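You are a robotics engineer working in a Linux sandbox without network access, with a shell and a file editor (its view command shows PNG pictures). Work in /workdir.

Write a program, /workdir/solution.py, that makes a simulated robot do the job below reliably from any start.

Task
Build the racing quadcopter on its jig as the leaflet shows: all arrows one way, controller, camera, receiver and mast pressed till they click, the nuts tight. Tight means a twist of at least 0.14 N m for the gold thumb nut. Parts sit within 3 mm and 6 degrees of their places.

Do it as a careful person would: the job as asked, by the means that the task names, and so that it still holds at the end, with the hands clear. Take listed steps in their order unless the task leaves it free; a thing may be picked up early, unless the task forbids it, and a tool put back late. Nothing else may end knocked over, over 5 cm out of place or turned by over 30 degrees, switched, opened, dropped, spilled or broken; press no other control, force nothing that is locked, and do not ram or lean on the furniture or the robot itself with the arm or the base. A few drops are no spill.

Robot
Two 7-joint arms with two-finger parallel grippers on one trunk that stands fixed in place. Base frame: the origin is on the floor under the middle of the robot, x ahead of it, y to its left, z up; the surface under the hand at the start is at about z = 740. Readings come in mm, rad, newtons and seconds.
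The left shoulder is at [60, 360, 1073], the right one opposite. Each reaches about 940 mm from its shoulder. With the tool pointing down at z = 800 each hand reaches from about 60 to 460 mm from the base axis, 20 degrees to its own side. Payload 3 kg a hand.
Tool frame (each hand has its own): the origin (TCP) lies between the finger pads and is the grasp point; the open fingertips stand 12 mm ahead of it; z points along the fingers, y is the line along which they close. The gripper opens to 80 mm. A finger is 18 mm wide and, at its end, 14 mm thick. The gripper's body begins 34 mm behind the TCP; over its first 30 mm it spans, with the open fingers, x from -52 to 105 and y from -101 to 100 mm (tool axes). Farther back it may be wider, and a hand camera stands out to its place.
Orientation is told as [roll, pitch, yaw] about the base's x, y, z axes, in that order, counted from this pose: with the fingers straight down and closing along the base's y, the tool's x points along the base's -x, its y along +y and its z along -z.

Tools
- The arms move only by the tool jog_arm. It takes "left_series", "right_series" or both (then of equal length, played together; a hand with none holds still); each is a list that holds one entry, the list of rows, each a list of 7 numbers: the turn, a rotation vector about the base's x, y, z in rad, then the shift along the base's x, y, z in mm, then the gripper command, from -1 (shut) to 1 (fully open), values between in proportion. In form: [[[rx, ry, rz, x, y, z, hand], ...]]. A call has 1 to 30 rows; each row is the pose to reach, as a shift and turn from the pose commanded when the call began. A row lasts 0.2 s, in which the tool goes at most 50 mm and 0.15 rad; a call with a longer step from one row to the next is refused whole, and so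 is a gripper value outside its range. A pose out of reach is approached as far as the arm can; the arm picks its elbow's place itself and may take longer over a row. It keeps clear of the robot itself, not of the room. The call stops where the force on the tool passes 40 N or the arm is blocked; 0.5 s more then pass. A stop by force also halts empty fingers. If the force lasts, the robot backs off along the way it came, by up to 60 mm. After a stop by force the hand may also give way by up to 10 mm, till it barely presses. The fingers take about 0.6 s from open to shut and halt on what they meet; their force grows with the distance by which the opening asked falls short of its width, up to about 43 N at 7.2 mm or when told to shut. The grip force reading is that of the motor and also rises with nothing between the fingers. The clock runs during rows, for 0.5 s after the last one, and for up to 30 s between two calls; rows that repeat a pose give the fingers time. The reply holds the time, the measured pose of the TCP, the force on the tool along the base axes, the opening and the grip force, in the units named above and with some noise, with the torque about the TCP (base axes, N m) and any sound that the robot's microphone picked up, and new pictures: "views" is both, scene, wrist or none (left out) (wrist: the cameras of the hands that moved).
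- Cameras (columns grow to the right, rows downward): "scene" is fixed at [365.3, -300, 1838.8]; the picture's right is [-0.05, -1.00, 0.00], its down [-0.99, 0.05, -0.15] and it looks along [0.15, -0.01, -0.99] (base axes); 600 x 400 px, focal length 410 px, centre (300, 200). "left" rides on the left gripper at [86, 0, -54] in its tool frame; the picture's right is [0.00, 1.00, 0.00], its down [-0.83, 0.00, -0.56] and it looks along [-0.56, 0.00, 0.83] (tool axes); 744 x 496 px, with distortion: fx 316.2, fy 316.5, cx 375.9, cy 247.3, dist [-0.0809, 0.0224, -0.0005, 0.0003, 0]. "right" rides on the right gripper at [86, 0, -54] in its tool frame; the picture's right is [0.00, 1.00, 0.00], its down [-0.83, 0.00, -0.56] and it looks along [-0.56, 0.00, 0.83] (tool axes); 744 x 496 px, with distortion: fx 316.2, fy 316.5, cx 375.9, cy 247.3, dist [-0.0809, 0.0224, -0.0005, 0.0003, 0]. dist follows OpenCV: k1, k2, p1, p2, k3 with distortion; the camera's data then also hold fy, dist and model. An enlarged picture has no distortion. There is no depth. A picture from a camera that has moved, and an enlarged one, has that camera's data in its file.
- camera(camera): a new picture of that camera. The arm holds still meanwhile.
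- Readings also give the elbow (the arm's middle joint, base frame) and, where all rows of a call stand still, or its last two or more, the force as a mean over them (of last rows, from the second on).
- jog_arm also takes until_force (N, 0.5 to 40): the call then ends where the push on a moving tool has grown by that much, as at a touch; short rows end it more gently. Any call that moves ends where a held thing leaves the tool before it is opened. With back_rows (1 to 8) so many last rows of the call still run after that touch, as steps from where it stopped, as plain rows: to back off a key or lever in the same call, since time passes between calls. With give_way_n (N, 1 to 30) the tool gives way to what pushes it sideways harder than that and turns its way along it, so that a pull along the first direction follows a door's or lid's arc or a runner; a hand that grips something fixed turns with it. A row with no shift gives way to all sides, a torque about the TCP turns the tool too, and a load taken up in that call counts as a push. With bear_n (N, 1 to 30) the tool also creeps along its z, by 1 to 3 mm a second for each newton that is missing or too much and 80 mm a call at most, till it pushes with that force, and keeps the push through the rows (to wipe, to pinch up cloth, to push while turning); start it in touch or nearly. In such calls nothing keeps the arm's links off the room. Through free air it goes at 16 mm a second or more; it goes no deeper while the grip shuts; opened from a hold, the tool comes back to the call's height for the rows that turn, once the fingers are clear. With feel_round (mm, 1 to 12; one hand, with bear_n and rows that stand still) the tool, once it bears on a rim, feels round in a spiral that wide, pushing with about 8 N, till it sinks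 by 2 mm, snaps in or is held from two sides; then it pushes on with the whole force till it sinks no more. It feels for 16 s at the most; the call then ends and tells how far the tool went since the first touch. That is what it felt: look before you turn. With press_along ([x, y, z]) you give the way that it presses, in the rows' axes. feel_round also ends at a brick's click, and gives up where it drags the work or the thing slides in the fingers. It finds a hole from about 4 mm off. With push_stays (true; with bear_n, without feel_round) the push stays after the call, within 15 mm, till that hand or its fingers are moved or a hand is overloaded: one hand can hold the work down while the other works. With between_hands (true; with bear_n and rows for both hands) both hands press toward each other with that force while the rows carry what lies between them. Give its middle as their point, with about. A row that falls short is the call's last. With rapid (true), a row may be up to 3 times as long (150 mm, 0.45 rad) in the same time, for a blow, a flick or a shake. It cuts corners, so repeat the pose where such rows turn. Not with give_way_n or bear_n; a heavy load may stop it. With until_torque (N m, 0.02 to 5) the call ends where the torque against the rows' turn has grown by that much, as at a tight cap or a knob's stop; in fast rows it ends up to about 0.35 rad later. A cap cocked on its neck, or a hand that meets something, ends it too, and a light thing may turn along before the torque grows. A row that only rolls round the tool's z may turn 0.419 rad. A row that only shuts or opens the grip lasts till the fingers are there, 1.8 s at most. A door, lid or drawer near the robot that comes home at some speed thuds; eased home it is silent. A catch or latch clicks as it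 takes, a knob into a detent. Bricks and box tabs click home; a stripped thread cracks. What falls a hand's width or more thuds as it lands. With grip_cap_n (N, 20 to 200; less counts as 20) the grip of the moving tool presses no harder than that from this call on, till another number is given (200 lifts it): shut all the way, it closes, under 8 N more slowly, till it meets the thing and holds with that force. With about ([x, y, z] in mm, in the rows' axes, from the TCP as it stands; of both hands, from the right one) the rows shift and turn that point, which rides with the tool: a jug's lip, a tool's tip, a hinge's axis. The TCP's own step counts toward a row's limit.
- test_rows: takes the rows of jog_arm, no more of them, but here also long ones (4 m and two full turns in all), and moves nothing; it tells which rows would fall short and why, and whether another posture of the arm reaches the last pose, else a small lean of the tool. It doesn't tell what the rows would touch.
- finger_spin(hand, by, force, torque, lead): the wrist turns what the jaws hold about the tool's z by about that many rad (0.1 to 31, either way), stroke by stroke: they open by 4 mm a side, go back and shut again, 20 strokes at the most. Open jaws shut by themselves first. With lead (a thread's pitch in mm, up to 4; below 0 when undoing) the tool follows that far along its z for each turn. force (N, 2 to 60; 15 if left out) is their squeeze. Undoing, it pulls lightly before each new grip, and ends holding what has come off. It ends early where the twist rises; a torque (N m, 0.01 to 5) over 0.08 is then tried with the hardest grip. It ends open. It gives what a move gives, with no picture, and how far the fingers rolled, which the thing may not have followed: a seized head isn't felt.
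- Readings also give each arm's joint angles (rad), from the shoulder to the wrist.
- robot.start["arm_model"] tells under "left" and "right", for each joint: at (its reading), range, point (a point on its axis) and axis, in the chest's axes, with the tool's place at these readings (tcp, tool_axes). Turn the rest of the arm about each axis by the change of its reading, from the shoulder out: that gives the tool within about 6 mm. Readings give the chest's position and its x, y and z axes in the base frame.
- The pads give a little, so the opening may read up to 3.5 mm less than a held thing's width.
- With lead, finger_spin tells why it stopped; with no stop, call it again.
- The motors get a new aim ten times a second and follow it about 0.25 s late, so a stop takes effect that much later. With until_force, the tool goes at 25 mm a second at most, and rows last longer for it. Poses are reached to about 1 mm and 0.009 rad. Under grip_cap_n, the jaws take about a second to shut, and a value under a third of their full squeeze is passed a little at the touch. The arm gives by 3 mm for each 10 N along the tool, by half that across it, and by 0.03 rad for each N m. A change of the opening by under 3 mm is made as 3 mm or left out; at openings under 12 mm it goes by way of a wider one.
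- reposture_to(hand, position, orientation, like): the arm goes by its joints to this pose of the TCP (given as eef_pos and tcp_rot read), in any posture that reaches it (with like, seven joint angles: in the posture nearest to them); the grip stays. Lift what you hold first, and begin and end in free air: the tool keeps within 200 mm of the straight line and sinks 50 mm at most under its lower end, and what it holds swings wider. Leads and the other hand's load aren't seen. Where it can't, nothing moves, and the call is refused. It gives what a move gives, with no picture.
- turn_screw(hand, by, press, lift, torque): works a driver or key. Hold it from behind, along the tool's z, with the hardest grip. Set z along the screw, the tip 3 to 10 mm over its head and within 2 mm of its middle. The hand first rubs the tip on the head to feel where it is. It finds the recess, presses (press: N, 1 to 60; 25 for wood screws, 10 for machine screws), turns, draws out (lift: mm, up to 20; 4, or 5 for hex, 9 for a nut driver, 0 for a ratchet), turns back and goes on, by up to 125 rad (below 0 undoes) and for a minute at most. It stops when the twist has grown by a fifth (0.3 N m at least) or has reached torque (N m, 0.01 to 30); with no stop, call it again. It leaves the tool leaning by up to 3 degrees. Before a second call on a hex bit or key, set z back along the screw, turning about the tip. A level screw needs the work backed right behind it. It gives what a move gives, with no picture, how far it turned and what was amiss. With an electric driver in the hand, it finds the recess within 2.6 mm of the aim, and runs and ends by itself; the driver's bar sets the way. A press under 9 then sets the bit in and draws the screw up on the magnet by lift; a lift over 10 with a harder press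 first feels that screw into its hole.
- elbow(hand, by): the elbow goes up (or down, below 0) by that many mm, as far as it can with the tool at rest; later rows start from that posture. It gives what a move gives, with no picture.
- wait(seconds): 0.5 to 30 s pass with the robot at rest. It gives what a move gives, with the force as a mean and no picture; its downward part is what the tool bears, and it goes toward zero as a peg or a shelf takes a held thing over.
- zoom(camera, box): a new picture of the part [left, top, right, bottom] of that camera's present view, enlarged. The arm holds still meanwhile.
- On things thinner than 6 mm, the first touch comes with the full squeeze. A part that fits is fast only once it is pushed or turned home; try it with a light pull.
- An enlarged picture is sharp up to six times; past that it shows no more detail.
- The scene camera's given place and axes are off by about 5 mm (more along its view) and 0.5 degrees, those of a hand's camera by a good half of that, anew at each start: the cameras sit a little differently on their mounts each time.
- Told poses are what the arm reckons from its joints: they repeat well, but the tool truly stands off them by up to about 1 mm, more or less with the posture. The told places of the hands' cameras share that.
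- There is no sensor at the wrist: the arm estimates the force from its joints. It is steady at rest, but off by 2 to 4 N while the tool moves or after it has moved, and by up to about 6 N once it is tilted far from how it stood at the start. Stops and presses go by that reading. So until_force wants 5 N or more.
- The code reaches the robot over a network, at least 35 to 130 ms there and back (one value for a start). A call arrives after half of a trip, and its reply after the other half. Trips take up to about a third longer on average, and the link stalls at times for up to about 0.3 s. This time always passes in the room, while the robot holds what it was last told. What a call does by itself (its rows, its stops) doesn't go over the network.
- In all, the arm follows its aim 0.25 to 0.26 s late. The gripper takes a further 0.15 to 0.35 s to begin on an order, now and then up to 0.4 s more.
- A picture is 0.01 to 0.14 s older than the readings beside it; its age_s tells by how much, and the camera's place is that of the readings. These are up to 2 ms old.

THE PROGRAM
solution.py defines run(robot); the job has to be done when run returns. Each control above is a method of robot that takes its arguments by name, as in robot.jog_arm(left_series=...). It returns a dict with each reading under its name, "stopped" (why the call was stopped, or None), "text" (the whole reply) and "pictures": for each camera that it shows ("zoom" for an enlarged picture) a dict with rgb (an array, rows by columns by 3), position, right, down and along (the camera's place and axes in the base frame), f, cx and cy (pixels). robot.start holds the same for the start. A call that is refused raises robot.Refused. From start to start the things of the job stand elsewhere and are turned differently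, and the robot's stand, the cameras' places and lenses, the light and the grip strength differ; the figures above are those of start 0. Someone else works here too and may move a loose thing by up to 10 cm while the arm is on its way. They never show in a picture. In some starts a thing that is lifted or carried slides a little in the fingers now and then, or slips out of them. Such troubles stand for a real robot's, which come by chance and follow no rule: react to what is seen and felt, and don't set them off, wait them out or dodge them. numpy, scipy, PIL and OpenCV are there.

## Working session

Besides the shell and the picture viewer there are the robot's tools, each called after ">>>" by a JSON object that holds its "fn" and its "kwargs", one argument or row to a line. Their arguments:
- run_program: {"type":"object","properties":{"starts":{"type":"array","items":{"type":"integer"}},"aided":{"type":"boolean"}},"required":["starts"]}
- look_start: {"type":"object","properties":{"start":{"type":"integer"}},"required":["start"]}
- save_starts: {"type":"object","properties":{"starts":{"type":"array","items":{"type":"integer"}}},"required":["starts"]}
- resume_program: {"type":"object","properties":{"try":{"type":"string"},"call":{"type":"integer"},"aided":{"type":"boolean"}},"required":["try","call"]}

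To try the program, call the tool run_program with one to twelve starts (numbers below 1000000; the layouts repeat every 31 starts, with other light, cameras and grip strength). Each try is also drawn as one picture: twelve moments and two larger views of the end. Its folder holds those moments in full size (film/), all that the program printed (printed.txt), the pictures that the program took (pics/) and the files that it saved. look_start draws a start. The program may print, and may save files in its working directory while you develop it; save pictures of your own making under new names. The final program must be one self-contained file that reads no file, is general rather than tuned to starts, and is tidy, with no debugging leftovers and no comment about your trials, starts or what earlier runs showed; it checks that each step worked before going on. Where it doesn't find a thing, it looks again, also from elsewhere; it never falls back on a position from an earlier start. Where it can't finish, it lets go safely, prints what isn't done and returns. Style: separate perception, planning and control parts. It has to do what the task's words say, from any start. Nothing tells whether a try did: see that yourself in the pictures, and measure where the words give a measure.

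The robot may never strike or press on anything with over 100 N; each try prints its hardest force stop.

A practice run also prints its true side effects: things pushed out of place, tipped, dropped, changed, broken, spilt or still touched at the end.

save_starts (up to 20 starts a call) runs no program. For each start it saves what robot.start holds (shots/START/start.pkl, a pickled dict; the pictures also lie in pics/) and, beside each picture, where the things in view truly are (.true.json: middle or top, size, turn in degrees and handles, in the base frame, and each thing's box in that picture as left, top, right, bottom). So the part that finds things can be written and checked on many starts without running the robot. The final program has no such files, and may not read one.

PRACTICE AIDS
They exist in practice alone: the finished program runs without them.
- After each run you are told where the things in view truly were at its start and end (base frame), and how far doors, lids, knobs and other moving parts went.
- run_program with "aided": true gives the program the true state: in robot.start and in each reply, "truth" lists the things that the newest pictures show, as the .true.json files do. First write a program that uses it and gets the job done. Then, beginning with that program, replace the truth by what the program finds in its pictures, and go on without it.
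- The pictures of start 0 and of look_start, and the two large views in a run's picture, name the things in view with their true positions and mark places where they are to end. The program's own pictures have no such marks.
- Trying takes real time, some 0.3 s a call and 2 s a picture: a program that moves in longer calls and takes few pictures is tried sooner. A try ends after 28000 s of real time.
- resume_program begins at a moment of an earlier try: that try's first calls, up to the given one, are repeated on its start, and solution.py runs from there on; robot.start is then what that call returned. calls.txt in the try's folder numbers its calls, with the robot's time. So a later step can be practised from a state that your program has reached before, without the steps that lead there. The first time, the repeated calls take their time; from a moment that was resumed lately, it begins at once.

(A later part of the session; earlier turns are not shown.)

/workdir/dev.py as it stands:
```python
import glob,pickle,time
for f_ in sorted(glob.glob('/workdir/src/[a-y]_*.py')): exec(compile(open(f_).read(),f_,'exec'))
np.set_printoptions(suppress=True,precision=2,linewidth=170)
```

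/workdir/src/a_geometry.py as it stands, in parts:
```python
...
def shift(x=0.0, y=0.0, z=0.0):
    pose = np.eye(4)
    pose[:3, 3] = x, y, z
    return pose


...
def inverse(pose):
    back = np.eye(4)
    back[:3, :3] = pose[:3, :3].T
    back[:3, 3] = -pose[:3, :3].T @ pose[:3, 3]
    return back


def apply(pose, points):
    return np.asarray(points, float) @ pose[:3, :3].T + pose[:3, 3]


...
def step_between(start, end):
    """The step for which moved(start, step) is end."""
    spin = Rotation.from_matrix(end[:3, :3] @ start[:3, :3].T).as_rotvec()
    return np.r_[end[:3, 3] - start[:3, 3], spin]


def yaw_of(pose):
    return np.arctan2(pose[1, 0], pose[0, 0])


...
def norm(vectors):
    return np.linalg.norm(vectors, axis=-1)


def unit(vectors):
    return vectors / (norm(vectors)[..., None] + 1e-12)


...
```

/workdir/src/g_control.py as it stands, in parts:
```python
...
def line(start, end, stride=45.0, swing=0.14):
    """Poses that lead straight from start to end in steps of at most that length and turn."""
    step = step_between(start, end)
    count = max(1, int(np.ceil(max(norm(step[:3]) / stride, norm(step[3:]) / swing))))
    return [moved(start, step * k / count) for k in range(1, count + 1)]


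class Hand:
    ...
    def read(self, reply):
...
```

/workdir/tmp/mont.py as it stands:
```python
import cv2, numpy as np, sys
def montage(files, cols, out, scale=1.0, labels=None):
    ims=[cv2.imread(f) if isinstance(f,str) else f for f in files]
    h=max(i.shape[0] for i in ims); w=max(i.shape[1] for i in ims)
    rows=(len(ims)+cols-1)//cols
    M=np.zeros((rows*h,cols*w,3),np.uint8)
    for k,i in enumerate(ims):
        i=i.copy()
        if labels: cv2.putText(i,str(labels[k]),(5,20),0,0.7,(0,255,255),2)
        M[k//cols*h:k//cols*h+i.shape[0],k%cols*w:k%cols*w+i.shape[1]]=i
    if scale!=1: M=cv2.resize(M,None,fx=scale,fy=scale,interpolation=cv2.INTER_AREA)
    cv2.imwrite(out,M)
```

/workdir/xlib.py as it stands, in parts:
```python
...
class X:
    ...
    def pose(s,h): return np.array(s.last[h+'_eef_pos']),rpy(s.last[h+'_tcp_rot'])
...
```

>>> {"fn": "run_program", "kwargs": {
  "starts": [33,47,40,42],
  "aided": true
}}

```text
start 33: the program ran to its end; ended at 45 s after 46 calls; force stops 0; side effects: none; picture: runs/009_start33/film.png
truly, at the start (base frame, mm): bottom plate middle [745.0, 18.0, 781.0], turned -90.0 degrees; orange motor arm middle [426.0, -169.0, 757.0], turned -72.0 degrees; orange motor arm middle [496.0, -457.0, 757.0], turned 94.0 degrees; white motor arm middle [555.0, -448.0, 757.0], turned -91.0 degrees; white motor arm middle [745.0, -483.0, 757.0], turned -87.0 degrees; grey deck plate middle [516.0, 82.0, 759.0], turned -180.0 degrees; blue power board middle [916.0, -490.0, 744.0], turned -67.0 degrees; purple standoff middle [747.0, 143.0, 755.0], turned 77.0 degrees; purple standoff middle [351.0, -177.0, 755.0], turned 100.0 degrees; purple standoff middle [489.0, -33.0, 755.0],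 turned -43.0 degrees; purple standoff middle [676.0, -82.0, 755.0], turned 86.0 degrees; top plate middle [650.0, 18.0, 761.0], turned -90.0 degrees; red flight controller middle [637.0, -459.0, 745.0], turned 106.0 degrees; yellow nose camera middle [673.0, -564.0, 749.0], turned 10.0 degrees; green tail receiver middle [351.0, -344.0, 748.0], turned 111.0 degrees; white compass mast middle [848.0, 129.0, 762.0], turned -22.0 degrees
truly, at the end (base frame, mm): bottom plate middle [745.0, 18.0, 781.0], turned -90.0 degrees; orange motor arm middle [426.0, -169.0, 757.0], turned -72.0 degrees; orange motor arm middle [496.0, -457.0, 757.0], turned 94.0 degrees; white motor arm middle [555.0, -448.0, 757.0], turned -91.0 degrees; white motor arm middle [745.0, -483.0, 757.0], turned -87.0 degrees; grey deck plate middle [516.0, 82.0, 759.0], turned -180.0 degrees; blue power board middle [916.0, -490.0, 744.0], turned -67.0 degrees; purple standoff middle [747.0, 143.0, 755.0], turned 77.0 degrees; purple standoff middle [351.0, -177.0, 755.0], turned 100.0 degrees; purple standoff middle [676.0, -82.0, 755.0], turned 86.0 degrees; top plate middle [650.0, 18.0, 761.0], turned -90.0 degrees; red flight controller middle [637.0, -459.0, 745.0], turned 106.0 degrees; yellow nose camera middle [673.0, -564.0, 749.0], turned 10.0 degrees; green tail receiver middle [351.0, -344.0, 748.0], turned 111.0 degrees; white compass mast middle [848.0, 129.0, 762.0], turned -22.0 degrees; gold thumb nut middle [799.0, -296.0, 746.0], turned -68.0 degrees
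stop None [-7.16 10.08 -0.17  0.   -0.    0.42]
stop None [ 34.93 -27.03   2.3    0.36   0.33   1.61]
stop stopped in row 4 (right hand): the arm was blocked; the commanded pose is now the measured one [-18.3  -20.89 -12.19  -0.33   0.15   1.25]
stop stopped in row 3 (right hand): the arm was blocked (forearm on something outside); the commanded pose is now the measured one [-176.98 -123.56   11.79   -0.2     0.19    1.69]
80 80.0 21.0 0.0
50 50.1 23.4 0.0
20 20.0 25.6 0.0
0 0.0 27.9 23.7
stop None [ 23.38 -53.35 159.3   -0.42  -0.07   1.35]
stop None [  61.76 -149.55  148.01   -0.42   -0.17    1.78]
stop stopped in row 2 (right hand): the arm was blocked (forearm on something outside); the commanded pose is now the measured one [ -45.57 -397.79   41.16   -0.15    0.22    1.42]
stop stopped in row 1 (right hand): the arm was blocked; the commanded pose is now the measured one [ 112.06 -326.49  -63.9     0.      0.17    0.  ]
t: 33.8
left_eef_pos: [516.4, 398.3, 966.5]
left_tcp_rot: [0.002, 0.073, -0.002]
left_force: [-0.7, 0.1, 0.8]
left_wrist_torque: [-0.07, -0.16, -0.22]
left_width: 80.0
left_finger_force: 0.0
left_joint angles: [0.183, -0.084, -0.265, 2.443, -0.038, 0.853, -0.056]
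left_elbow: [116.2, 372.2, 1395.1]
right_eef_pos: [591.8, -173.6, 918.0]
right_tcp_rot: [0.236, -0.056, -1.43]
right_force: [0.8, 5.2, 0.2]
right_wrist_torque: [-0.34, 0.16, -0.16]
right_width: 79.6
right_finger_force: 0.0
right_joint angles: [-1.009, 1.297, 1.567, 2.204, -1.587, 1.339, -3.637]
right_elbow: [291.9, -573.9, 1158.1]
right joints allow a turn about the tool's z of: [5.76, 0.0]
the right forearm leant on something, up to 49 N
chest position: [0.1, -0.2, 1073.0]
chest axes: [[1.0, 0.0, -0.0001], [0.0, 1.0, 0.0001], [0.0001, -0.0001, 1.0]]
stops so far: 3
stopped in row 2 (right hand): the arm was blocked (forearm on something outside); the commanded pose is now the measured one

start 47: the program ran to its end; ended at 47 s after 46 calls; force stops 0; side effects: pressed on wallx- with the arm or base; picture: runs/009_start47/film.png
truly, at the start (base frame, mm): bottom plate middle [742.0, 104.0, 781.0], turned -89.0 degrees; orange motor arm middle [450.0, -76.0, 757.0], turned 96.0 degrees; orange motor arm middle [591.0, -356.0, 757.0], turned 69.0 degrees; white motor arm middle [361.0, -312.0, 757.0], turned 118.0 degrees; white motor arm middle [758.0, -330.0, 757.0], turned -97.0 degrees; grey deck plate middle [459.0, -195.0, 751.0], turned 175.0 degrees; blue power board middle [845.0, -393.0, 744.0], turned -5.0 degrees; purple standoff middle [463.0, 161.0, 755.0], turned -88.0 degrees; purple standoff middle [664.0, 2.0, 761.0], turned -54.0 degrees; purple standoff middle [528.0, -39.0, 746.0], turned 89.0 degrees; purple standoff middle [725.0, -2.0, 761.0], turned 155.0 degrees; top plate middle [571.0, 103.0, 761.0], turned 90.0 degrees; red flight controller middle [695.0, -427.0, 745.0], turned -84.0 degrees; yellow nose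 camera middle [775.0, -500.0, 749.0], turned 142.0 degrees; green tail receiver middle [491.0, -476.0, 748.0], turned -18.0 degrees; white compass mast middle [771.0, 266.0, 762.0], turned -179.0 degrees
truly, at the end (base frame, mm): bottom plate middle [742.0, 104.0, 781.0], turned -89.0 degrees; orange motor arm middle [450.0, -76.0, 757.0], turned 96.0 degrees; orange motor arm middle [591.0, -356.0, 757.0], turned 69.0 degrees; white motor arm middle [361.0, -312.0, 757.0], turned 118.0 degrees; white motor arm middle [758.0, -330.0, 757.0], turned -97.0 degrees; grey deck plate middle [459.0, -195.0, 751.0], turned 175.0 degrees; blue power board middle [845.0, -393.0, 744.0], turned -5.0 degrees; purple standoff middle [463.0, 161.0, 755.0], turned -88.0 degrees; purple standoff middle [664.0, 2.0, 761.0], turned -54.0 degrees; purple standoff middle [528.0, -39.0, 746.0], turned 89.0 degrees; purple standoff middle [725.0, -2.0, 761.0], turned 155.0 degrees; top plate middle [571.0, 103.0, 761.0], turned 90.0 degrees; red flight controller middle [695.0, -427.0, 745.0], turned -84.0 degrees; yellow nose camera middle [775.0, -500.0, 749.0], turned 142.0 degrees; green tail receiver middle [491.0, -476.0, 748.0], turned -18.0 degrees; white compass mast middle [771.0, 266.0, 762.0], turned -179.0 degrees
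stop stopped in row 17 (right hand): the arm was blocked; the commanded pose is now the measured one [-4.81  8.    0.79  0.    0.    0.4 ]
stop stopped in row 1 (right hand): the arm was blocked; the commanded pose is now the measured one [ 35.34 -40.29   3.38   0.35   0.34   1.59]
stop stopped in row 2 (right hand): the arm was blocked; the commanded pose is now the measured one [-43.91 -11.26 -20.06  -0.23  -0.13   1.02]
stop stopped in row 1 (right hand): the arm was blocked (forearm on something outside); the commanded pose is now the measured one [-212.4  -119.      5.8    -0.05   -0.04    1.55]
80 80.0 20.3 0.0
50 49.9 22.7 0.1
20 19.9 25.0 0.1
0 0.0 27.4 20.3
stop stopped in row 2 (right hand): the arm was blocked; the commanded pose is now the measured one [ -2.63 -73.56 181.15  -0.32  -0.32   1.46]
stop stopped in row 2 (right hand): the arm was blocked; the commanded pose is now the measured one [  45.03 -193.29  166.28   -0.25   -0.41    1.82]
stop None [ -66.43 -441.02   55.75   -0.05   -0.02    1.4 ]
stop None [-0.55  3.58 -0.16 -0.    0.01 -0.  ]
stop None [-0.48  3.17  0.15  0.    0.    0.  ]
stop stopped in row 11 (right hand): the arm was blocked (hand on the other arm); the commanded pose is now the measured one [  1.44 -59.58   1.05   0.04   0.04   0.93]
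stop stopped in row 4 (right hand): the arm was blocked (upper arm on something outside); the commanded pose is now the measured one [48.23 34.55 98.65 -0.03 -0.16 -0.52]
t: 35.9
left_eef_pos: [517.9, 397.3, 966.1]
left_tcp_rot: [-0.002, 0.072, 0.002]
left_force: [-0.1, 0.0, 1.0]
left_wrist_torque: [0.01, -0.15, 0.17]
left_width: 80.0
left_finger_force: 0.0
left_joint angles: [0.197, -0.08, -0.278, 2.442, -0.035, 0.85, -0.054]
left_elbow: [117.0, 372.1, 1394.0]
right_eef_pos: [607.1, -28.4, 903.3]
right_tcp_rot: [0.023, 0.051, -1.402]
right_force: [0.2, 0.5, 0.8]
right_wrist_torque: [-0.11, 0.0, 0.07]
right_width: 80.0
right_finger_force: 0.0
right_joint angles: [-0.557, 1.573, 1.641, 1.792, -1.553, 1.585, -3.646]
right_elbow: [372.1, -457.0, 1077.9]
right hand out of reach, approached as far as the arm can: row 1 (row 1: joint 7 at its end (1 is at the shoulder); short by 36.0 mm and 0.122 rad)
right joints allow a turn about the tool's z of: [5.76, 0.0]
chest position: [-0.0, -0.3, 1073.2]
chest axes: [[1.0, 0.0, 0.0], [0.0, 1.0, 0.0001], [0.0, -0.0001, 1.0]]
hardest press of base, trunk or arm so far: 81 N
stops so far: 6

start 40: the program ran to its end; ended at 49 s after 46 calls; force stops 0; side effects: none; picture: runs/009_start40/film.png
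truly, at the start (base frame, mm): bottom plate middle [759.0, -4.0, 781.0], turned -93.0 degrees; orange motor arm middle [642.0, -433.0, 757.0], turned 87.0 degrees; orange motor arm middle [425.0, -447.0, 757.0], turned 158.0 degrees; white motor arm middle [560.0, -459.0, 757.0], turned -87.0 degrees; white motor arm middle [696.0, -453.0, 757.0], turned -91.0 degrees; grey deck plate middle [525.0, 45.0, 766.0], turned 172.0 degrees; blue power board middle [754.0, -388.0, 744.0], turned 91.0 degrees; purple standoff middle [468.0, -17.0, 755.0], turned 90.0 degrees; purple standoff middle [600.0, 177.0, 755.0], turned 148.0 degrees; purple standoff middle [772.0, -121.0, 746.0], turned -89.0 degrees; purple standoff middle [393.0, -107.0, 755.0], turned -35.0 degrees; top plate middle [667.0, -22.0, 761.0], turned 86.0 degrees; red flight controller middle [720.0, -573.0, 745.0], turned -68.0 degrees; yellow nose camera middle [937.0, -480.0, 749.0], turned -55.0 degrees; green tail receiver middle [526.0, -570.0, 748.0], turned -39.0 degrees; white compass mast middle [430.0, 173.0, 762.0], turned -121.0 degrees
truly, at the end (base frame, mm): bottom plate middle [759.0, -4.0, 781.0], turned -93.0 degrees; orange motor arm middle [642.0, -433.0, 757.0], turned 87.0 degrees; orange motor arm middle [425.0, -447.0, 757.0], turned 158.0 degrees; white motor arm middle [560.0, -459.0, 757.0], turned -87.0 degrees; white motor arm middle [696.0, -453.0, 757.0], turned -91.0 degrees; grey deck plate middle [525.0, 45.0, 766.0], turned 172.0 degrees; blue power board middle [754.0, -388.0, 744.0], turned 91.0 degrees; purple standoff middle [600.0, 177.0, 755.0], turned 148.0 degrees; purple standoff middle [772.0, -121.0, 746.0], turned -89.0 degrees; top plate middle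 [667.0, -22.0, 761.0], turned 86.0 degrees; red flight controller middle [720.0, -573.0, 745.0], turned -68.0 degrees; yellow nose camera middle [937.0, -480.0, 749.0], turned -55.0 degrees; green tail receiver middle [526.0, -570.0, 748.0], turned -39.0 degrees; white compass mast middle [430.0, 173.0, 762.0], turned -121.0 degrees; gold thumb nut middle [579.0, -571.0, 746.0], turned 166.0 degrees; gold thumb nut middle [851.0, -518.0, 746.0], turned -40.0 degrees
stop None [-6.15  9.19 -0.23 -0.    0.01  0.4 ]
stop None [ 36.23 -29.27   2.68   0.35   0.34   1.6 ]
stop stopped in row 5 (right hand): the arm was blocked; the commanded pose is now the measured one [-15.24 -10.04 -13.08  -0.34   0.19   1.25]
stop stopped in row 2 (right hand): the arm was blocked (forearm on something outside); the commanded pose is now the measured one [-181.47 -120.67   13.34   -0.23    0.23    1.78]
80 79.9 21.6 0.1
50 50.0 24.2 0.1
20 20.2 26.7 0.1
0 0.0 29.0 32.3
stop None [ 18.53 -47.66 147.82  -0.43  -0.02   1.32]
stop None [  56.78 -144.14  136.65   -0.44   -0.12    1.75]
stop stopped in row 2 (right hand): the arm was blocked (forearm on something outside); the commanded pose is now the measured one [ -51.15 -393.36   29.85   -0.17    0.29    1.39]
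t: 36.0
left_eef_pos: [515.7, 399.5, 966.9]
left_tcp_rot: [0.0, 0.071, 0.004]
left_force: [-0.1, 0.1, -2.2]
left_wrist_torque: [0.07, -0.12, -0.08]
left_width: 79.9
left_finger_force: 0.0
left_joint angles: [0.091, -0.084, -0.175, 2.445, -0.026, 0.85, -0.063]
left_elbow: [115.1, 369.0, 1395.0]
right_eef_pos: [596.3, -177.6, 928.9]
right_tcp_rot: [0.292, -0.096, -1.412]
right_force: [-0.3, 0.4, -0.2]
right_wrist_torque: [-0.07, -0.03, 0.14]
right_width: 79.9
right_finger_force: 0.1
right_joint angles: [-1.019, 1.133, 1.534, 2.222, -1.548, 1.213, -3.641]
right_elbow: [281.1, -562.1, 1203.9]
right joints allow a turn about the tool's z of: [6.109, 0.0]
the right forearm leant on something, up to 38 N
chest position: [-0.0, 0.0, 1072.8]
chest axes: [[1.0, 0.0, -0.0001], [0.0, 1.0, 0.0001], [0.0001, -0.0001, 1.0]]
hardest press of base, trunk or arm so far: 36 N
stops so far: 3
stopped in row 2 (right hand): the arm was blocked (forearm on something outside); the commanded pose is now the measured one

start 42: the program ran to its end; ended at 44 s after 46 calls; force stops 0; side effects: none; picture: runs/009_start42/film.png
truly, at the start (base frame, mm): bottom plate middle [736.0, 104.0, 776.0], turned 149.0 degrees; orange motor arm middle [641.0, -455.0, 757.0], turned -90.0 degrees; orange motor arm middle [505.0, -461.0, 757.0], turned 86.0 degrees; white motor arm middle [566.0, -477.0, 757.0], turned -96.0 degrees; white motor arm middle [702.0, -482.0, 757.0], turned -100.0 degrees; grey deck plate middle [457.0, -164.0, 751.0], turned 49.0 degrees; blue power board middle [934.0, -501.0, 744.0], turned -161.0 degrees; purple standoff middle [588.0, -176.0, 761.0], turned 81.0 degrees; purple standoff middle [380.0, 172.0, 755.0], turned 61.0 degrees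; purple standoff middle [431.0, 59.0, 755.0], turned -149.0 degrees; purple standoff middle [802.0, 191.0, 755.0], turned 105.0 degrees; top plate middle [508.0, 53.0, 756.0], turned 91.0 degrees; red flight controller middle [870.0, -581.0, 745.0], turned 120.0 degrees; yellow nose camera middle [482.0, -298.0, 749.0], turned 130.0 degrees; green tail receiver middle [366.0, -302.0, 748.0], turned 30.0 degrees; white compass mast middle [865.0, 66.0, 762.0], turned 1.0 degrees
truly, at the end (base frame, mm): bottom plate middle [736.0, 104.0, 776.0], turned 149.0 degrees; orange motor arm middle [641.0, -455.0, 757.0], turned -90.0 degrees; orange motor arm middle [505.0, -461.0, 757.0], turned 86.0 degrees; white motor arm middle [566.0, -477.0, 757.0], turned -96.0 degrees; white motor arm middle [702.0, -482.0, 757.0], turned -100.0 degrees; grey deck plate middle [457.0, -164.0, 751.0], turned 49.0 degrees; blue power board middle [934.0, -501.0, 744.0], turned -161.0 degrees; purple standoff middle [588.0, -176.0, 761.0], turned 81.0 degrees; purple standoff middle [380.0, 172.0, 755.0], turned 61.0 degrees; purple standoff middle [802.0, 191.0, 755.0], turned 105.0 degrees; top plate middle [508.0, 53.0, 756.0], turned 91.0 degrees; red flight controller middle [870.0, -581.0, 745.0], turned 120.0 degrees; yellow nose camera middle [482.0, -298.0, 749.0], turned 130.0 degrees; green tail receiver middle [366.0, -302.0, 748.0], turned 30.0 degrees; white compass mast middle [865.0, 66.0, 762.0], turned 1.0 degrees; gold thumb nut middle [804.0, -528.0, 746.0], turned -172.0 degrees
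stop None [-5.19  9.38 -0.29 -0.    0.    0.41]
stop None [ 35.56 -26.02   1.81   0.35   0.34   1.6 ]
stop stopped in row 4 (right hand): the arm was blocked; the commanded pose is now the measured one [-19.94  -5.8  -13.76  -0.33   0.15   1.24]
stop stopped in row 2 (right hand): the arm was blocked (forearm on something outside); the commanded pose is now the measured one [-188.36 -101.43   12.73   -0.21    0.2     1.78]
80 79.9 19.2 0.0
50 50.0 21.5 0.1
20 20.0 23.7 0.0
0 0.0 26.0 19.0
stop stopped in row 2 (right hand): the arm was blocked; the commanded pose is now the measured one [ 16.96 -42.21 190.33  -0.53  -0.06   1.68]
stop stopped in row 2 (right hand): the arm was blocked; the commanded pose is now the measured one [  54.51 -139.31  177.65   -0.54   -0.19    2.08]
stop stopped in row 2 (right hand): the arm was blocked (forearm on something outside); the commanded pose is now the measured one [ -55.97 -394.86   67.39   -0.22    0.2     1.72]
t: 31.4
left_eef_pos: [517.8, 400.1, 966.8]
left_tcp_rot: [-0.002, 0.07, -0.003]
left_force: [0.9, -0.5, 0.7]
left_wrist_torque: [0.11, 0.19, 0.06]
left_width: 79.9
left_finger_force: 0.1
left_joint angles: [0.188, -0.082, -0.274, 2.44, -0.035, 0.85, -0.065]
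left_elbow: [117.1, 372.0, 1394.0]
right_eef_pos: [603.1, -175.9, 891.6]
right_tcp_rot: [0.255, 0.035, -1.726]
right_force: [1.3, 2.3, 0.9]
right_wrist_torque: [-0.09, 0.14, -0.08]
right_width: 79.9
right_finger_force: 0.1
right_joint angles: [-1.004, 1.506, 1.573, 2.189, -1.759, 1.445, -3.349]
right_elbow: [298.9, -582.1, 1094.1]
right hand out of reach, approached as far as the arm can: row 2 (row 2: joint 7 at its end (1 is at the shoulder); short by 10.0 mm and 0.052 rad)
right joints allow a turn about the tool's z of: [5.411, -0.175]
the right forearm leant on something, up to 29 N
chest position: [-0.1, 0.1, 1072.9]
chest axes: [[1.0, 0.0, 0.0001], [0.0, 1.0, -0.0002], [-0.0001, 0.0002, 1.0]]
stops so far: 5
stopped in row 2 (right hand): the arm was blocked (forearm on something outside); the commanded pose is now the measured one
```

```bash
cd /workdir
python3 - <<'E'
exec(open('dev.py').read())
for f in sorted(glob.glob('runs/009*/survey.pkl'))[:2]:
    for x in pickle.load(open(f,'rb')):
        if x['name'] in('jig','rack','leaf'): print(x['name'],x['hand'],x['pose'][:3,3],round(yaw_of(x['pose']@TOOL_DOWN)/DEG),x['q'])
for f in sorted(glob.glob('runs/008*/survey.pkl'))[:3]:
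    for x in pickle.load(open(f,'rb'))[0]:
        if x['name']=='survey': print(x['hand'],x['pose'][0],np.array(x['q']))
for s in range(0,31,3):
    st=pickle.load(open(f'shots/{s}/start.pkl','rb')); print(s,st['left_eef_pos'],st['left_joint angles'],st['right_eef_pos'],st['right_joint angles'])
E
head -c 1500 runs/009_start33/calls.txt
```

```text
jig right [ 610.8 -221.3  918.6] 0 [ 0.02  0.34  0.23  2.01 -0.04  0.95  0.26]
jig right [ 633.  -256.8  897.5] 70 [-0.13  0.37  0.33  2.06 -0.26  0.78 -0.85]
jig right [ 675.4 -243.3  897.3] 140 [-0.28  0.49  0.5   1.95 -0.42  0.76 -1.97]
jig right [ 637.9 -194.5  897.7] -94 [-0.93  1.51  1.59  1.93 -1.47  1.51 -3.64]
jig right [ 637.7 -194.2  897.6] -94 [-0.93  1.51  1.59  1.93 -1.47  1.51 -3.64]
jig right [ 603.7 -166.1  887.7] -103 [-0.96  1.37  1.51  2.17 -1.68  1.33 -3.24]
leaf right [ 597.2 -168.2  921.6] -81 [-0.99  1.32  1.58  2.19 -1.61  1.35 -3.64]
leaf right [ 597.2 -168.2  921.4] -81 [-0.99  1.32  1.58  2.19 -1.61  1.35 -3.64]
rack left [517.4 396.1 966. ] 0 [ 0.18 -0.08 -0.26  2.44 -0.04  0.85 -0.06]
rack left [609.  131.1 887.4] -60 [ 0.35  0.36  0.04  2.11  0.09  0.59 -0.73]
rack left [609.4   9.5 887.5] 60 [ 0.96  0.58 -0.41  1.81  0.16  0.81  1.55]
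leaf left [ 681.6  117.3 1039.2] -40 [ 0.44  0.24 -0.09  1.95  0.24  0.62 -0.5 ]
jig right [ 609.7 -220.9  918. ] 0 [ 0.04  0.33  0.21  2.02 -0.04  0.95  0.27]
jig right [ 632.3 -257.6  897. ] 70 [-0.11  0.37  0.31  2.07 -0.25  0.77 -0.86]
jig right [ 675.7 -244.6  897.5] 140 [-0.26  0.49  0.48  1.94 -0.41  0.76 -1.97]
jig right [ 636.8 -192.6  897.5] -93 [-0.92  1.72  1.71  1.94 -1.64  1.68 -3.65]
jig right [ 635.4 -191.7  897.4] -93 [-0.92  1.72  1.71  1.94 -1.63  1.69 -3.64]
jig right [ 600.  -176.3  888.1] -104 [-1.    1.49  1.56  2.21 -1.8   1.45 -3.23]
leaf right [ 601.1 -173.3  932.2] -81 [-1.01  1.24  1.57  2.21 -1.61  1.3  -3.65]
leaf right [ 601.1 -173.5  931.9] -81 [-1.01  1.24  1.57  2.21 -1.61  1.3  -3.64]
rack left [628.7  69.2 902.8] 0 [0.38 0.59 0.08 1.64 0.07 1.14 0.41]
rack left [609.2 130.7 887.4] -60 [ 0.15  0.38  0.24  2.12 -0.04  0.58 -0.65]
rack left [609.7   8.5 887.6] 60 [ 0.76  0.55 -0.19  1.8   0.    0.81  1.65]
leaf left [ 680.8  116.8 1039.1] -40 [ 0.23  0.24  0.13  1.96  0.16  0.61 -0.46]
left [ 730.1  230.1 1027.4] [ 0.22  0.64 -0.06  1.21  0.08  1.54  0.15]
left [ 540.3  249.7 1026.1] [ 0.26  0.02 -0.05  2.12  0.05  1.24  0.18]
right [ 550.6 -340.8 1026.9] [-0.11  0.02  0.14  2.12  0.01  1.25  0.04]
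right [ 760.1 -339.8 1025.3] [-0.04  0.74  0.12  1.06 -0.07  1.6   0.06]
right [ 720.3 -119.6 1027.9] [ 0.21  0.74  0.19  1.07 -0.04  1.58  0.37]
right [ 539.3 -119.6 1027.4] [0.19 0.14 0.25 1.98 0.08 1.25 0.41]
left [ 729.5  230.1 1026.3] [0.18 0.64 0.   1.22 0.04 1.52 0.17]
left [ 541.1  250.3 1026.5] [0.19 0.02 0.02 2.12 0.05 1.24 0.18]
right [ 549.5 -340.  1026.7] [-0.08  0.02  0.12  2.13  0.01  1.24  0.04]
right [ 760.5 -340.2 1026.3] [-0.04  0.74  0.1   1.05 -0.06  1.6   0.05]
right [ 720.8 -120.3 1027.2] [ 0.22  0.74  0.17  1.07 -0.03  1.58  0.37]
right [ 539.8 -119.8 1026.2] [0.21 0.14 0.23 1.98 0.07 1.25 0.41]
left [ 730.3  229.7 1026.6] [0.14 0.64 0.06 1.22 0.01 1.52 0.19]
left [ 540.   250.7 1026.4] [0.13 0.02 0.07 2.12 0.05 1.24 0.18]
right [ 550.5 -339.9 1026.3] [-0.01  0.02  0.04  2.12  0.01  1.25  0.04]
right [ 760.3 -339.8 1027.4] [ 0.01  0.74  0.04  1.05 -0.02  1.6   0.04]
right [ 719.2 -120.2 1025.9] [0.25 0.72 0.12 1.09 0.01 1.56 0.35]
right [ 541.1 -119.3 1027.1] [0.27 0.14 0.17 1.97 0.09 1.26 0.4 ]
0 [484.1, -36.5, 1012.6] [0.661, 0.157, 0.093, 2.026, -0.017, 0.958, 0.764] [443.9, -463.2, 1029.0] [-0.274, -0.407, 0.01, 2.608, 0.005, 0.942, -0.269]
3 [613.7, 98.8, 1087.1] [0.353, 0.183, 0.096, 1.791, -0.019, 1.169, 0.454] [504.2, -402.7, 1066.0] [-0.103, -0.298, 0.007, 2.409, 0.002, 1.031, -0.098]
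6 [408.6, 36.9, 1052.0] [0.607, -0.195, 0.136, 2.34, 0.031, 0.995, 0.724] [510.3, -315.3, 1044.6] [0.012, -0.255, 0.084, 2.423, 0.026, 0.972, 0.079]
9 [408.9, 33.0, 1092.4] [0.616, -0.225, 0.129, 2.262, 0.031, 1.101, 0.728] [439.3, -478.6, 1033.5] [-0.321, -0.414, 0.017, 2.602, 0.009, 0.955, -0.312]
12 [645.9, 44.4, 1045.5] [0.44, 0.38, 0.063, 1.616, -0.023, 1.145, 0.511] [518.1, -381.5, 1047.7] [-0.051, -0.239, 0.003, 2.398, 0.002, 0.981, -0.047]
15 [612.2, 9.8, 1068.1] [0.483, 0.328, 0.096, 1.635, -0.033, 1.18, 0.586] [472.0, -363.2, 1008.3] [-0.031, -0.326, 0.023, 2.595, 0.01, 0.873, -0.016]
18 [480.9, 61.6, 1034.6] [0.513, -0.054, 0.101, 2.232, 0.007, 0.962, 0.609] [518.0, -380.1, 1081.5] [-0.028, -0.276, -0.014, 2.344, -0.005, 1.073, -0.04]
21 [409.4, 32.2, 1087.1] [0.614, -0.218, 0.131, 2.271, 0.031, 1.087, 0.73] [414.5, -386.7, 1058.2] [-0.072, -0.593, -0.003, 2.674, -0.003, 1.059, -0.073]
24 [631.4, 4.7, 1040.6] [0.478, 0.408, 0.094, 1.588, -0.04, 1.147, 0.581] [477.9, -362.6, 1024.6] [-0.019, -0.333, 0.014, 2.555, 0.005, 0.92, -0.012]
27 [561.8, 104.8, 1046.0] [0.374, 0.07, 0.099, 2.049, -0.009, 1.023, 0.478] [456.5, -443.9, 1003.4] [-0.246, -0.34, 0.038, 2.621, 0.016, 0.86, -0.22]
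30 [478.1, 80.8, 1052.2] [0.473, -0.112, 0.112, 2.25, 0.016, 1.004, 0.578] [495.2, -327.3, 993.4] [-0.009, -0.227, 0.084, 2.539, 0.028, 0.827, 0.058]
1 2.9 s jog_arm
2 5.2 s jog_arm
3 5.3 s camera
4 5.4 s zoom
5 8.0 s jog_arm
6 8.0 s camera
7 8.1 s zoom
8 10.7 s jog_arm
9 10.7 s camera
10 10.8 s zoom
11 15.2 s jog_arm
12 15.2 s camera
13 15.3 s zoom
14 16.1 s jog_arm
15 16.1 s camera
16 18.3 s jog_arm
17 18.4 s camera
18 18.4 s zoom
19 20.2 s jog_arm
20 21.0 s jog_arm
21 22.0 s jog_arm
22 22.0 s zoom
23 23.4 s jog_arm
24 24.4 s jog_arm
25 24.5 s zoom
26 25.6 s jog_arm
27 26.6 s jog_arm
28 26.7 s zoom
29 27.9 s jog_arm
30 28.8 s jog_arm
31 28.9 s zoom
32 30.4 s jog_arm
33 31.6 s jog_arm
34 31.6 s camera
35 32.4 s jog_arm
36 32.5 s camera
37 33.8 s jog_arm
38 33.9 s camera
39 34.7 s jog_arm
40 34.7 s camera
41 37.3 s jog_arm
42 37.3 s camera
43 41.1 s jog_arm
44 41.2 s camera
45 44.5 s jog_arm
46 44.6 s camera
```

```bash
cd /workdir; cat > src/e_arm.py <<'E'
# =====================================================================================
# Planning, part 1: an arm's kinematics
# =====================================================================================

class Arm:
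    def __init__(self, start, side):
        model = start["arm_model"][side]
        axes, origin = np.array(start["chest axes"]), np.array(start["chest position"])
        self.rest, self.limits = np.array(model["at"]), np.array(model["range"])
        self.points, self.axes = np.array(model["point"]) @ axes + origin, unit(np.array(model["axis"]) @ axes)
        self.tool = shift(*np.array(model["tcp"]) @ axes + origin)
        self.tool[:3, :3] = Rotation.from_matrix((np.array(model["tool_axes"]) @ axes).T).as_matrix()
        self.shoulder = self.points[0]
        self.crosses = np.cross(self.axes[:, None], np.eye(3)[None]).transpose(0, 2, 1)
        self.squares = self.crosses @ self.crosses

    def forward(self, joints):
        """The tool's pose, and each joint's place and axis."""
        angles = (joints - self.rest)[:, None, None]
        links = np.tile(np.eye(4), (7, 1, 1))
        links[:, :3, :3] += np.sin(angles) * self.crosses + (1 - np.cos(angles)) * self.squares
        links[:, :3, 3] = self.points - np.einsum("kij,kj->ki", links[:, :3, :3], self.points)
        for k in range(1, 7):
            links[k] = links[k - 1] @ links[k]
        points = np.einsum("kij,kj->ki", links[:, :3, :3], self.points) + links[:, :3, 3]
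        return links[6] @ self.tool, points, np.einsum("kij,kj->ki", links[:, :3, :3], self.axes)

    def track(self, joints, pose, rounds=12):
        """The joints that reach the pose with the least motion from these, or None."""
        for _ in range(rounds):
            tool, points, axes = self.forward(joints)
            spin = cv2.Rodrigues(pose[:3, :3] @ tool[:3, :3].T)[0].ravel()
            miss = np.r_[(pose[:3, 3] - tool[:3, 3]) / 1000, spin]
            if norm(miss[:3]) < 5e-4 and norm(spin) < 2e-3:
                return joints
            slopes = np.vstack([np.cross(axes, tool[:3, 3] - points).T / 1000, axes.T])
            change = slopes.T @ np.linalg.solve(slopes @ slopes.T + 1e-5 * np.eye(6), miss)
            joints = joints + change * min(1, 0.4 / np.abs(change).max())
        return None
E
python3 - <<'E'
exec(open('dev.py').read())
st=pickle.load(open('shots/2/start.pkl','rb'))
out=pickle.load(open('runs/009_start33/survey.pkl','rb'))
for side,names in (('right',('jig',)),('left',('rack','leaf'))):
    A=Arm(st,side); xs=[x for x in out if x['name'] in names and x['hand']==side][:4]
    for x in xs: print('fk err',step_between(A.forward(x['q'])[0],x['pose']))
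    q=xs[0]['q']; P=xs[0]['pose']
    for x in xs[1:3]:
        t=time.time()
        for p in line(P,x['pose']): q=A.track(q,p)
        print(q,x['q'],time.time()-t); P=x['pose']
A=Arm(st,'right')
for q4 in (0.1,0.3,0.47,0.6,0.8):
    q=np.array([0,1.2,0,q4,0,1.5,0]); T,p,a=A.forward(q); print(q4,norm(p[4]-p[0]))
print(apply(inverse(A.tool),A.points))
E
```

```text
fk err [ 0.33  0.72  0.04 -0.    0.    0.  ]
fk err [ 0.21  0.72  0.79 -0.   -0.    0.  ]
fk err [ 0.24  0.35 -0.26  0.   -0.   -0.  ]
fk err [ 0.69 -0.7   0.09 -0.   -0.   -0.  ]
[-0.13  0.37  0.34  2.06 -0.27  0.78 -0.84] [-0.13  0.37  0.33  2.06 -0.26  0.78 -0.85] 0.001806497573852539
[-0.29  0.49  0.52  1.95 -0.43  0.76 -1.96] [-0.28  0.49  0.5   1.95 -0.42  0.76 -1.97] 0.0015151500701904297
fk err [ 1.2  -0.25  0.74 -0.   -0.    0.  ]
fk err [-0.13 -0.78  0.11 -0.    0.   -0.  ]
fk err [-0.01 -0.51  0.43 -0.   -0.   -0.  ]
fk err [ 0.44  0.55 -0.22  0.   -0.    0.  ]
[ 0.37  0.37  0.02  2.11  0.1   0.59 -0.74] [ 0.35  0.36  0.04  2.11  0.09  0.59 -0.73] 0.002081632614135742
[ 0.96  0.58 -0.41  1.81  0.16  0.81  1.55] [ 0.96  0.58 -0.41  1.81  0.16  0.81  1.55] 0.0023908615112304688
0.1 707.3046166345885
0.3 716.792530157184
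0.47 719.2764201827791
0.6 717.7008038814256
0.8 709.4148704487466
[[ 376.86  180.55  -87.63]
 [ 376.86  180.55  -87.63]
 [ 450.48  219.62 -392.47]
 [ 378.67  185.36 -414.14]
 [  78.87   38.96 -206.95]
 [  78.87   38.96 -206.95]
 [  -0.05    0.01 -100.  ]]
```

```bash
cd /workdir; python3 - <<'E'
exec(open('tmp/load.py').read())
out=pickle.load(open('runs/009_start33/survey.pkl','rb'))
print([(k,x['name']) for k,x in enumerate(out)])
montage([out[k]['pic']['rgb'][:,:,::-1] for k in (1,3,11,13,19,21)],2,'tmp/m.png')
E
cat tmp/fit2.py | head -60
```

```text
[(0, 'jig'), (1, 'jigz'), (2, 'jig'), (3, 'jigz'), (4, 'jig'), (5, 'jigz'), (6, 'jig'), (7, 'jigz'), (8, 'jig'), (9, 'jig'), (10, 'jigz'), (11, 'finger'), (12, 'finger'), (13, 'finger'), (14, 'finger'), (15, 'leaf'), (16, 'leaf'), (17, 'wall'), (18, 'rack'), (19, 'rack'), (20, 'rack'), (21, 'leaf')]
exec(open('/workdir/tmp/dims.py').read())
from xlib import rpy
o=pickle.load(open('runs/006_start4/survey.pkl','rb')); res=pickle.load(open('tmp/init4.pkl','rb'))
M['red'][1]['ax']=0;M['blue'][1]['ax']=0
M['jig'][1].update(a=118,x0=-72,x1=73,h1=-65,h2=65.5,sx=104,ax=95)
for i in range(4,10): res[i]=shift(436,-503,749.5)@turn(0,0,149*DEG)@turn(np.pi/2,0,0)@shift(-4.5,0,-12)
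V={i:View(s['pic'],campose(s['pic'])) for i,s in enumerate(o)}
for i in (37,38,39,40): res[i]=res[36]
for i in (25,26,27,28): res[i]=flat(647,-121,740,-89.5*DEG)
def fitdims(f,d,idx,T,reaches,dsd=1.0,fixed={}):
    keys=list(d); d=dict(d); d0=dict(d)
    for reach in reaches:
        sh=Shape(*f(d)); dV=[]
        for k in keys:
            a,b=f({**d,k:d[k]+1e-3}); dV.append((np.vstack(list(a)+list(b))-sh.corners)*1e3)
        dV=np.array(dV); n=len(keys)+6*len(idx)+1; J=[];r=[];w=[];win=[]
        for a,i in enumerate(idx):
            v=V[i]; seen,px,nr=outline(sh,T[i],v,1500); W=np.clip(reach*v.scale(T[i][:3,3]),1.2,25)
            off,st,pol=v.edge_offsets(px,nr,W); P=sh.points[seen]; j=np.zeros((len(seen),n))
            dP=dV[:,sh.ends[seen,0]]*(1-sh.share[seen])+dV[:,sh.ends[seen,1]]*sh.share[seen]
            for k in range(len(keys)): j[:,k]=((v.project(apply(T[i],P+1e-3*dP[k]))-px)*nr).sum(1)*1e3
            for k in range(6): j[:,len(keys)+6*a+k]=((v.project(apply(moved(T[i],np.eye(6)[k]*1e-5),P))-px)*nr).sum(1)*1e5
            j[:,-1]=pol
            J.append(j);r.append(off);w.append(st**2/(st**2+.015**2));win.append(np.full(len(seen),W))
        J,r,w,win=np.vstack(J),np.concatenate(r),np.concatenate(w),np.concatenate(win)
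        sd=np.r_[[fixed.get(k,dsd) for k in keys],np.tile([2,2,2,.005,.005,.01],len(idx)),.5]; x0=np.r_[[d[k]-d0[k] for k in keys],np.zeros(n-len(keys))]
        x=np.zeros(n)
        for tol in (1,.6,.4,.4):
            ww=w/(1+((r-J@x)/(tol*win))**2)**2/4
            H=J.T@(J*ww[:,None])+np.diag(1/sd**2); x=np.linalg.solve(H,J.T@(ww*r)-x0/sd**2)
        for k,key in enumerate(keys): d[key]+=x[k]
        for a,i in enumerate(idx): T[i]=moved(T[i],x[len(keys)+6*a:len(keys)+6*a+6])
    return d,np.mean(w/(1+((r-J@x)/win)**4)),x[-1]
if __name__=='__main__':
  fx=dict(bottom=dict(sx=.01,sy=.3,px=.05),deck=dict(sx=.01,t=.3,g0=.3),top=dict(sx=.01),orange=dict(m=.3,t=.3),red=dict(px=.01,t=.1),blue=dict(px=.01,t=.1),green=dict(t=.02,b=.3),yellow=dict(t=.02),nut=dict(t=.05),standoff=dict(t=.01),mast=dict(r=.02,t=.1),jig=dict(b=.02,t=.05))
  fx['white']=fx['orange']; ims=[]; D={}
  for k,(f,d) in M.items():
    idx=[i for i,s in enumerate(o) if s['name']==k]; sh=Shape(*f(d))
    if k in('yellow','deck','jig'):
        for i in idx:
            g=grid((4,.7),(4,.7),(3,3),0,0,0); g[:,:3]=g[:,:3]@V[i].camera[:3,:3].T
            res[i]=refine(sh,best_step(sh,res[i],[V[i]],g,.6)[0],[V[i]],[2,2,2,.01,.01,.02],(2.5,1.5,1)).pose
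    d,sc,b=fitdims(f,d,idx,res,[2,2,1.5,1,1,.6,.4,.3,.3],fixed=fx[k]); D[k]=d
    print(k,round(sc,2),round(b,2),' '.join(f'{a}={b:.2f}' for a,b in d.items()))
    if k in('deck','orange','yellow','mast','jig','nut'): ims.append(draw(V[idx[-2 if k!='mast' else -1]],[(Shape(*f(d)),res[idx[-2 if k!='mast' else -1]])]))
  pickle.dump((res,D),open('tmp/fit4.pkl','wb'))
  montage(ims,3,'tmp/m.png',0.75)
```

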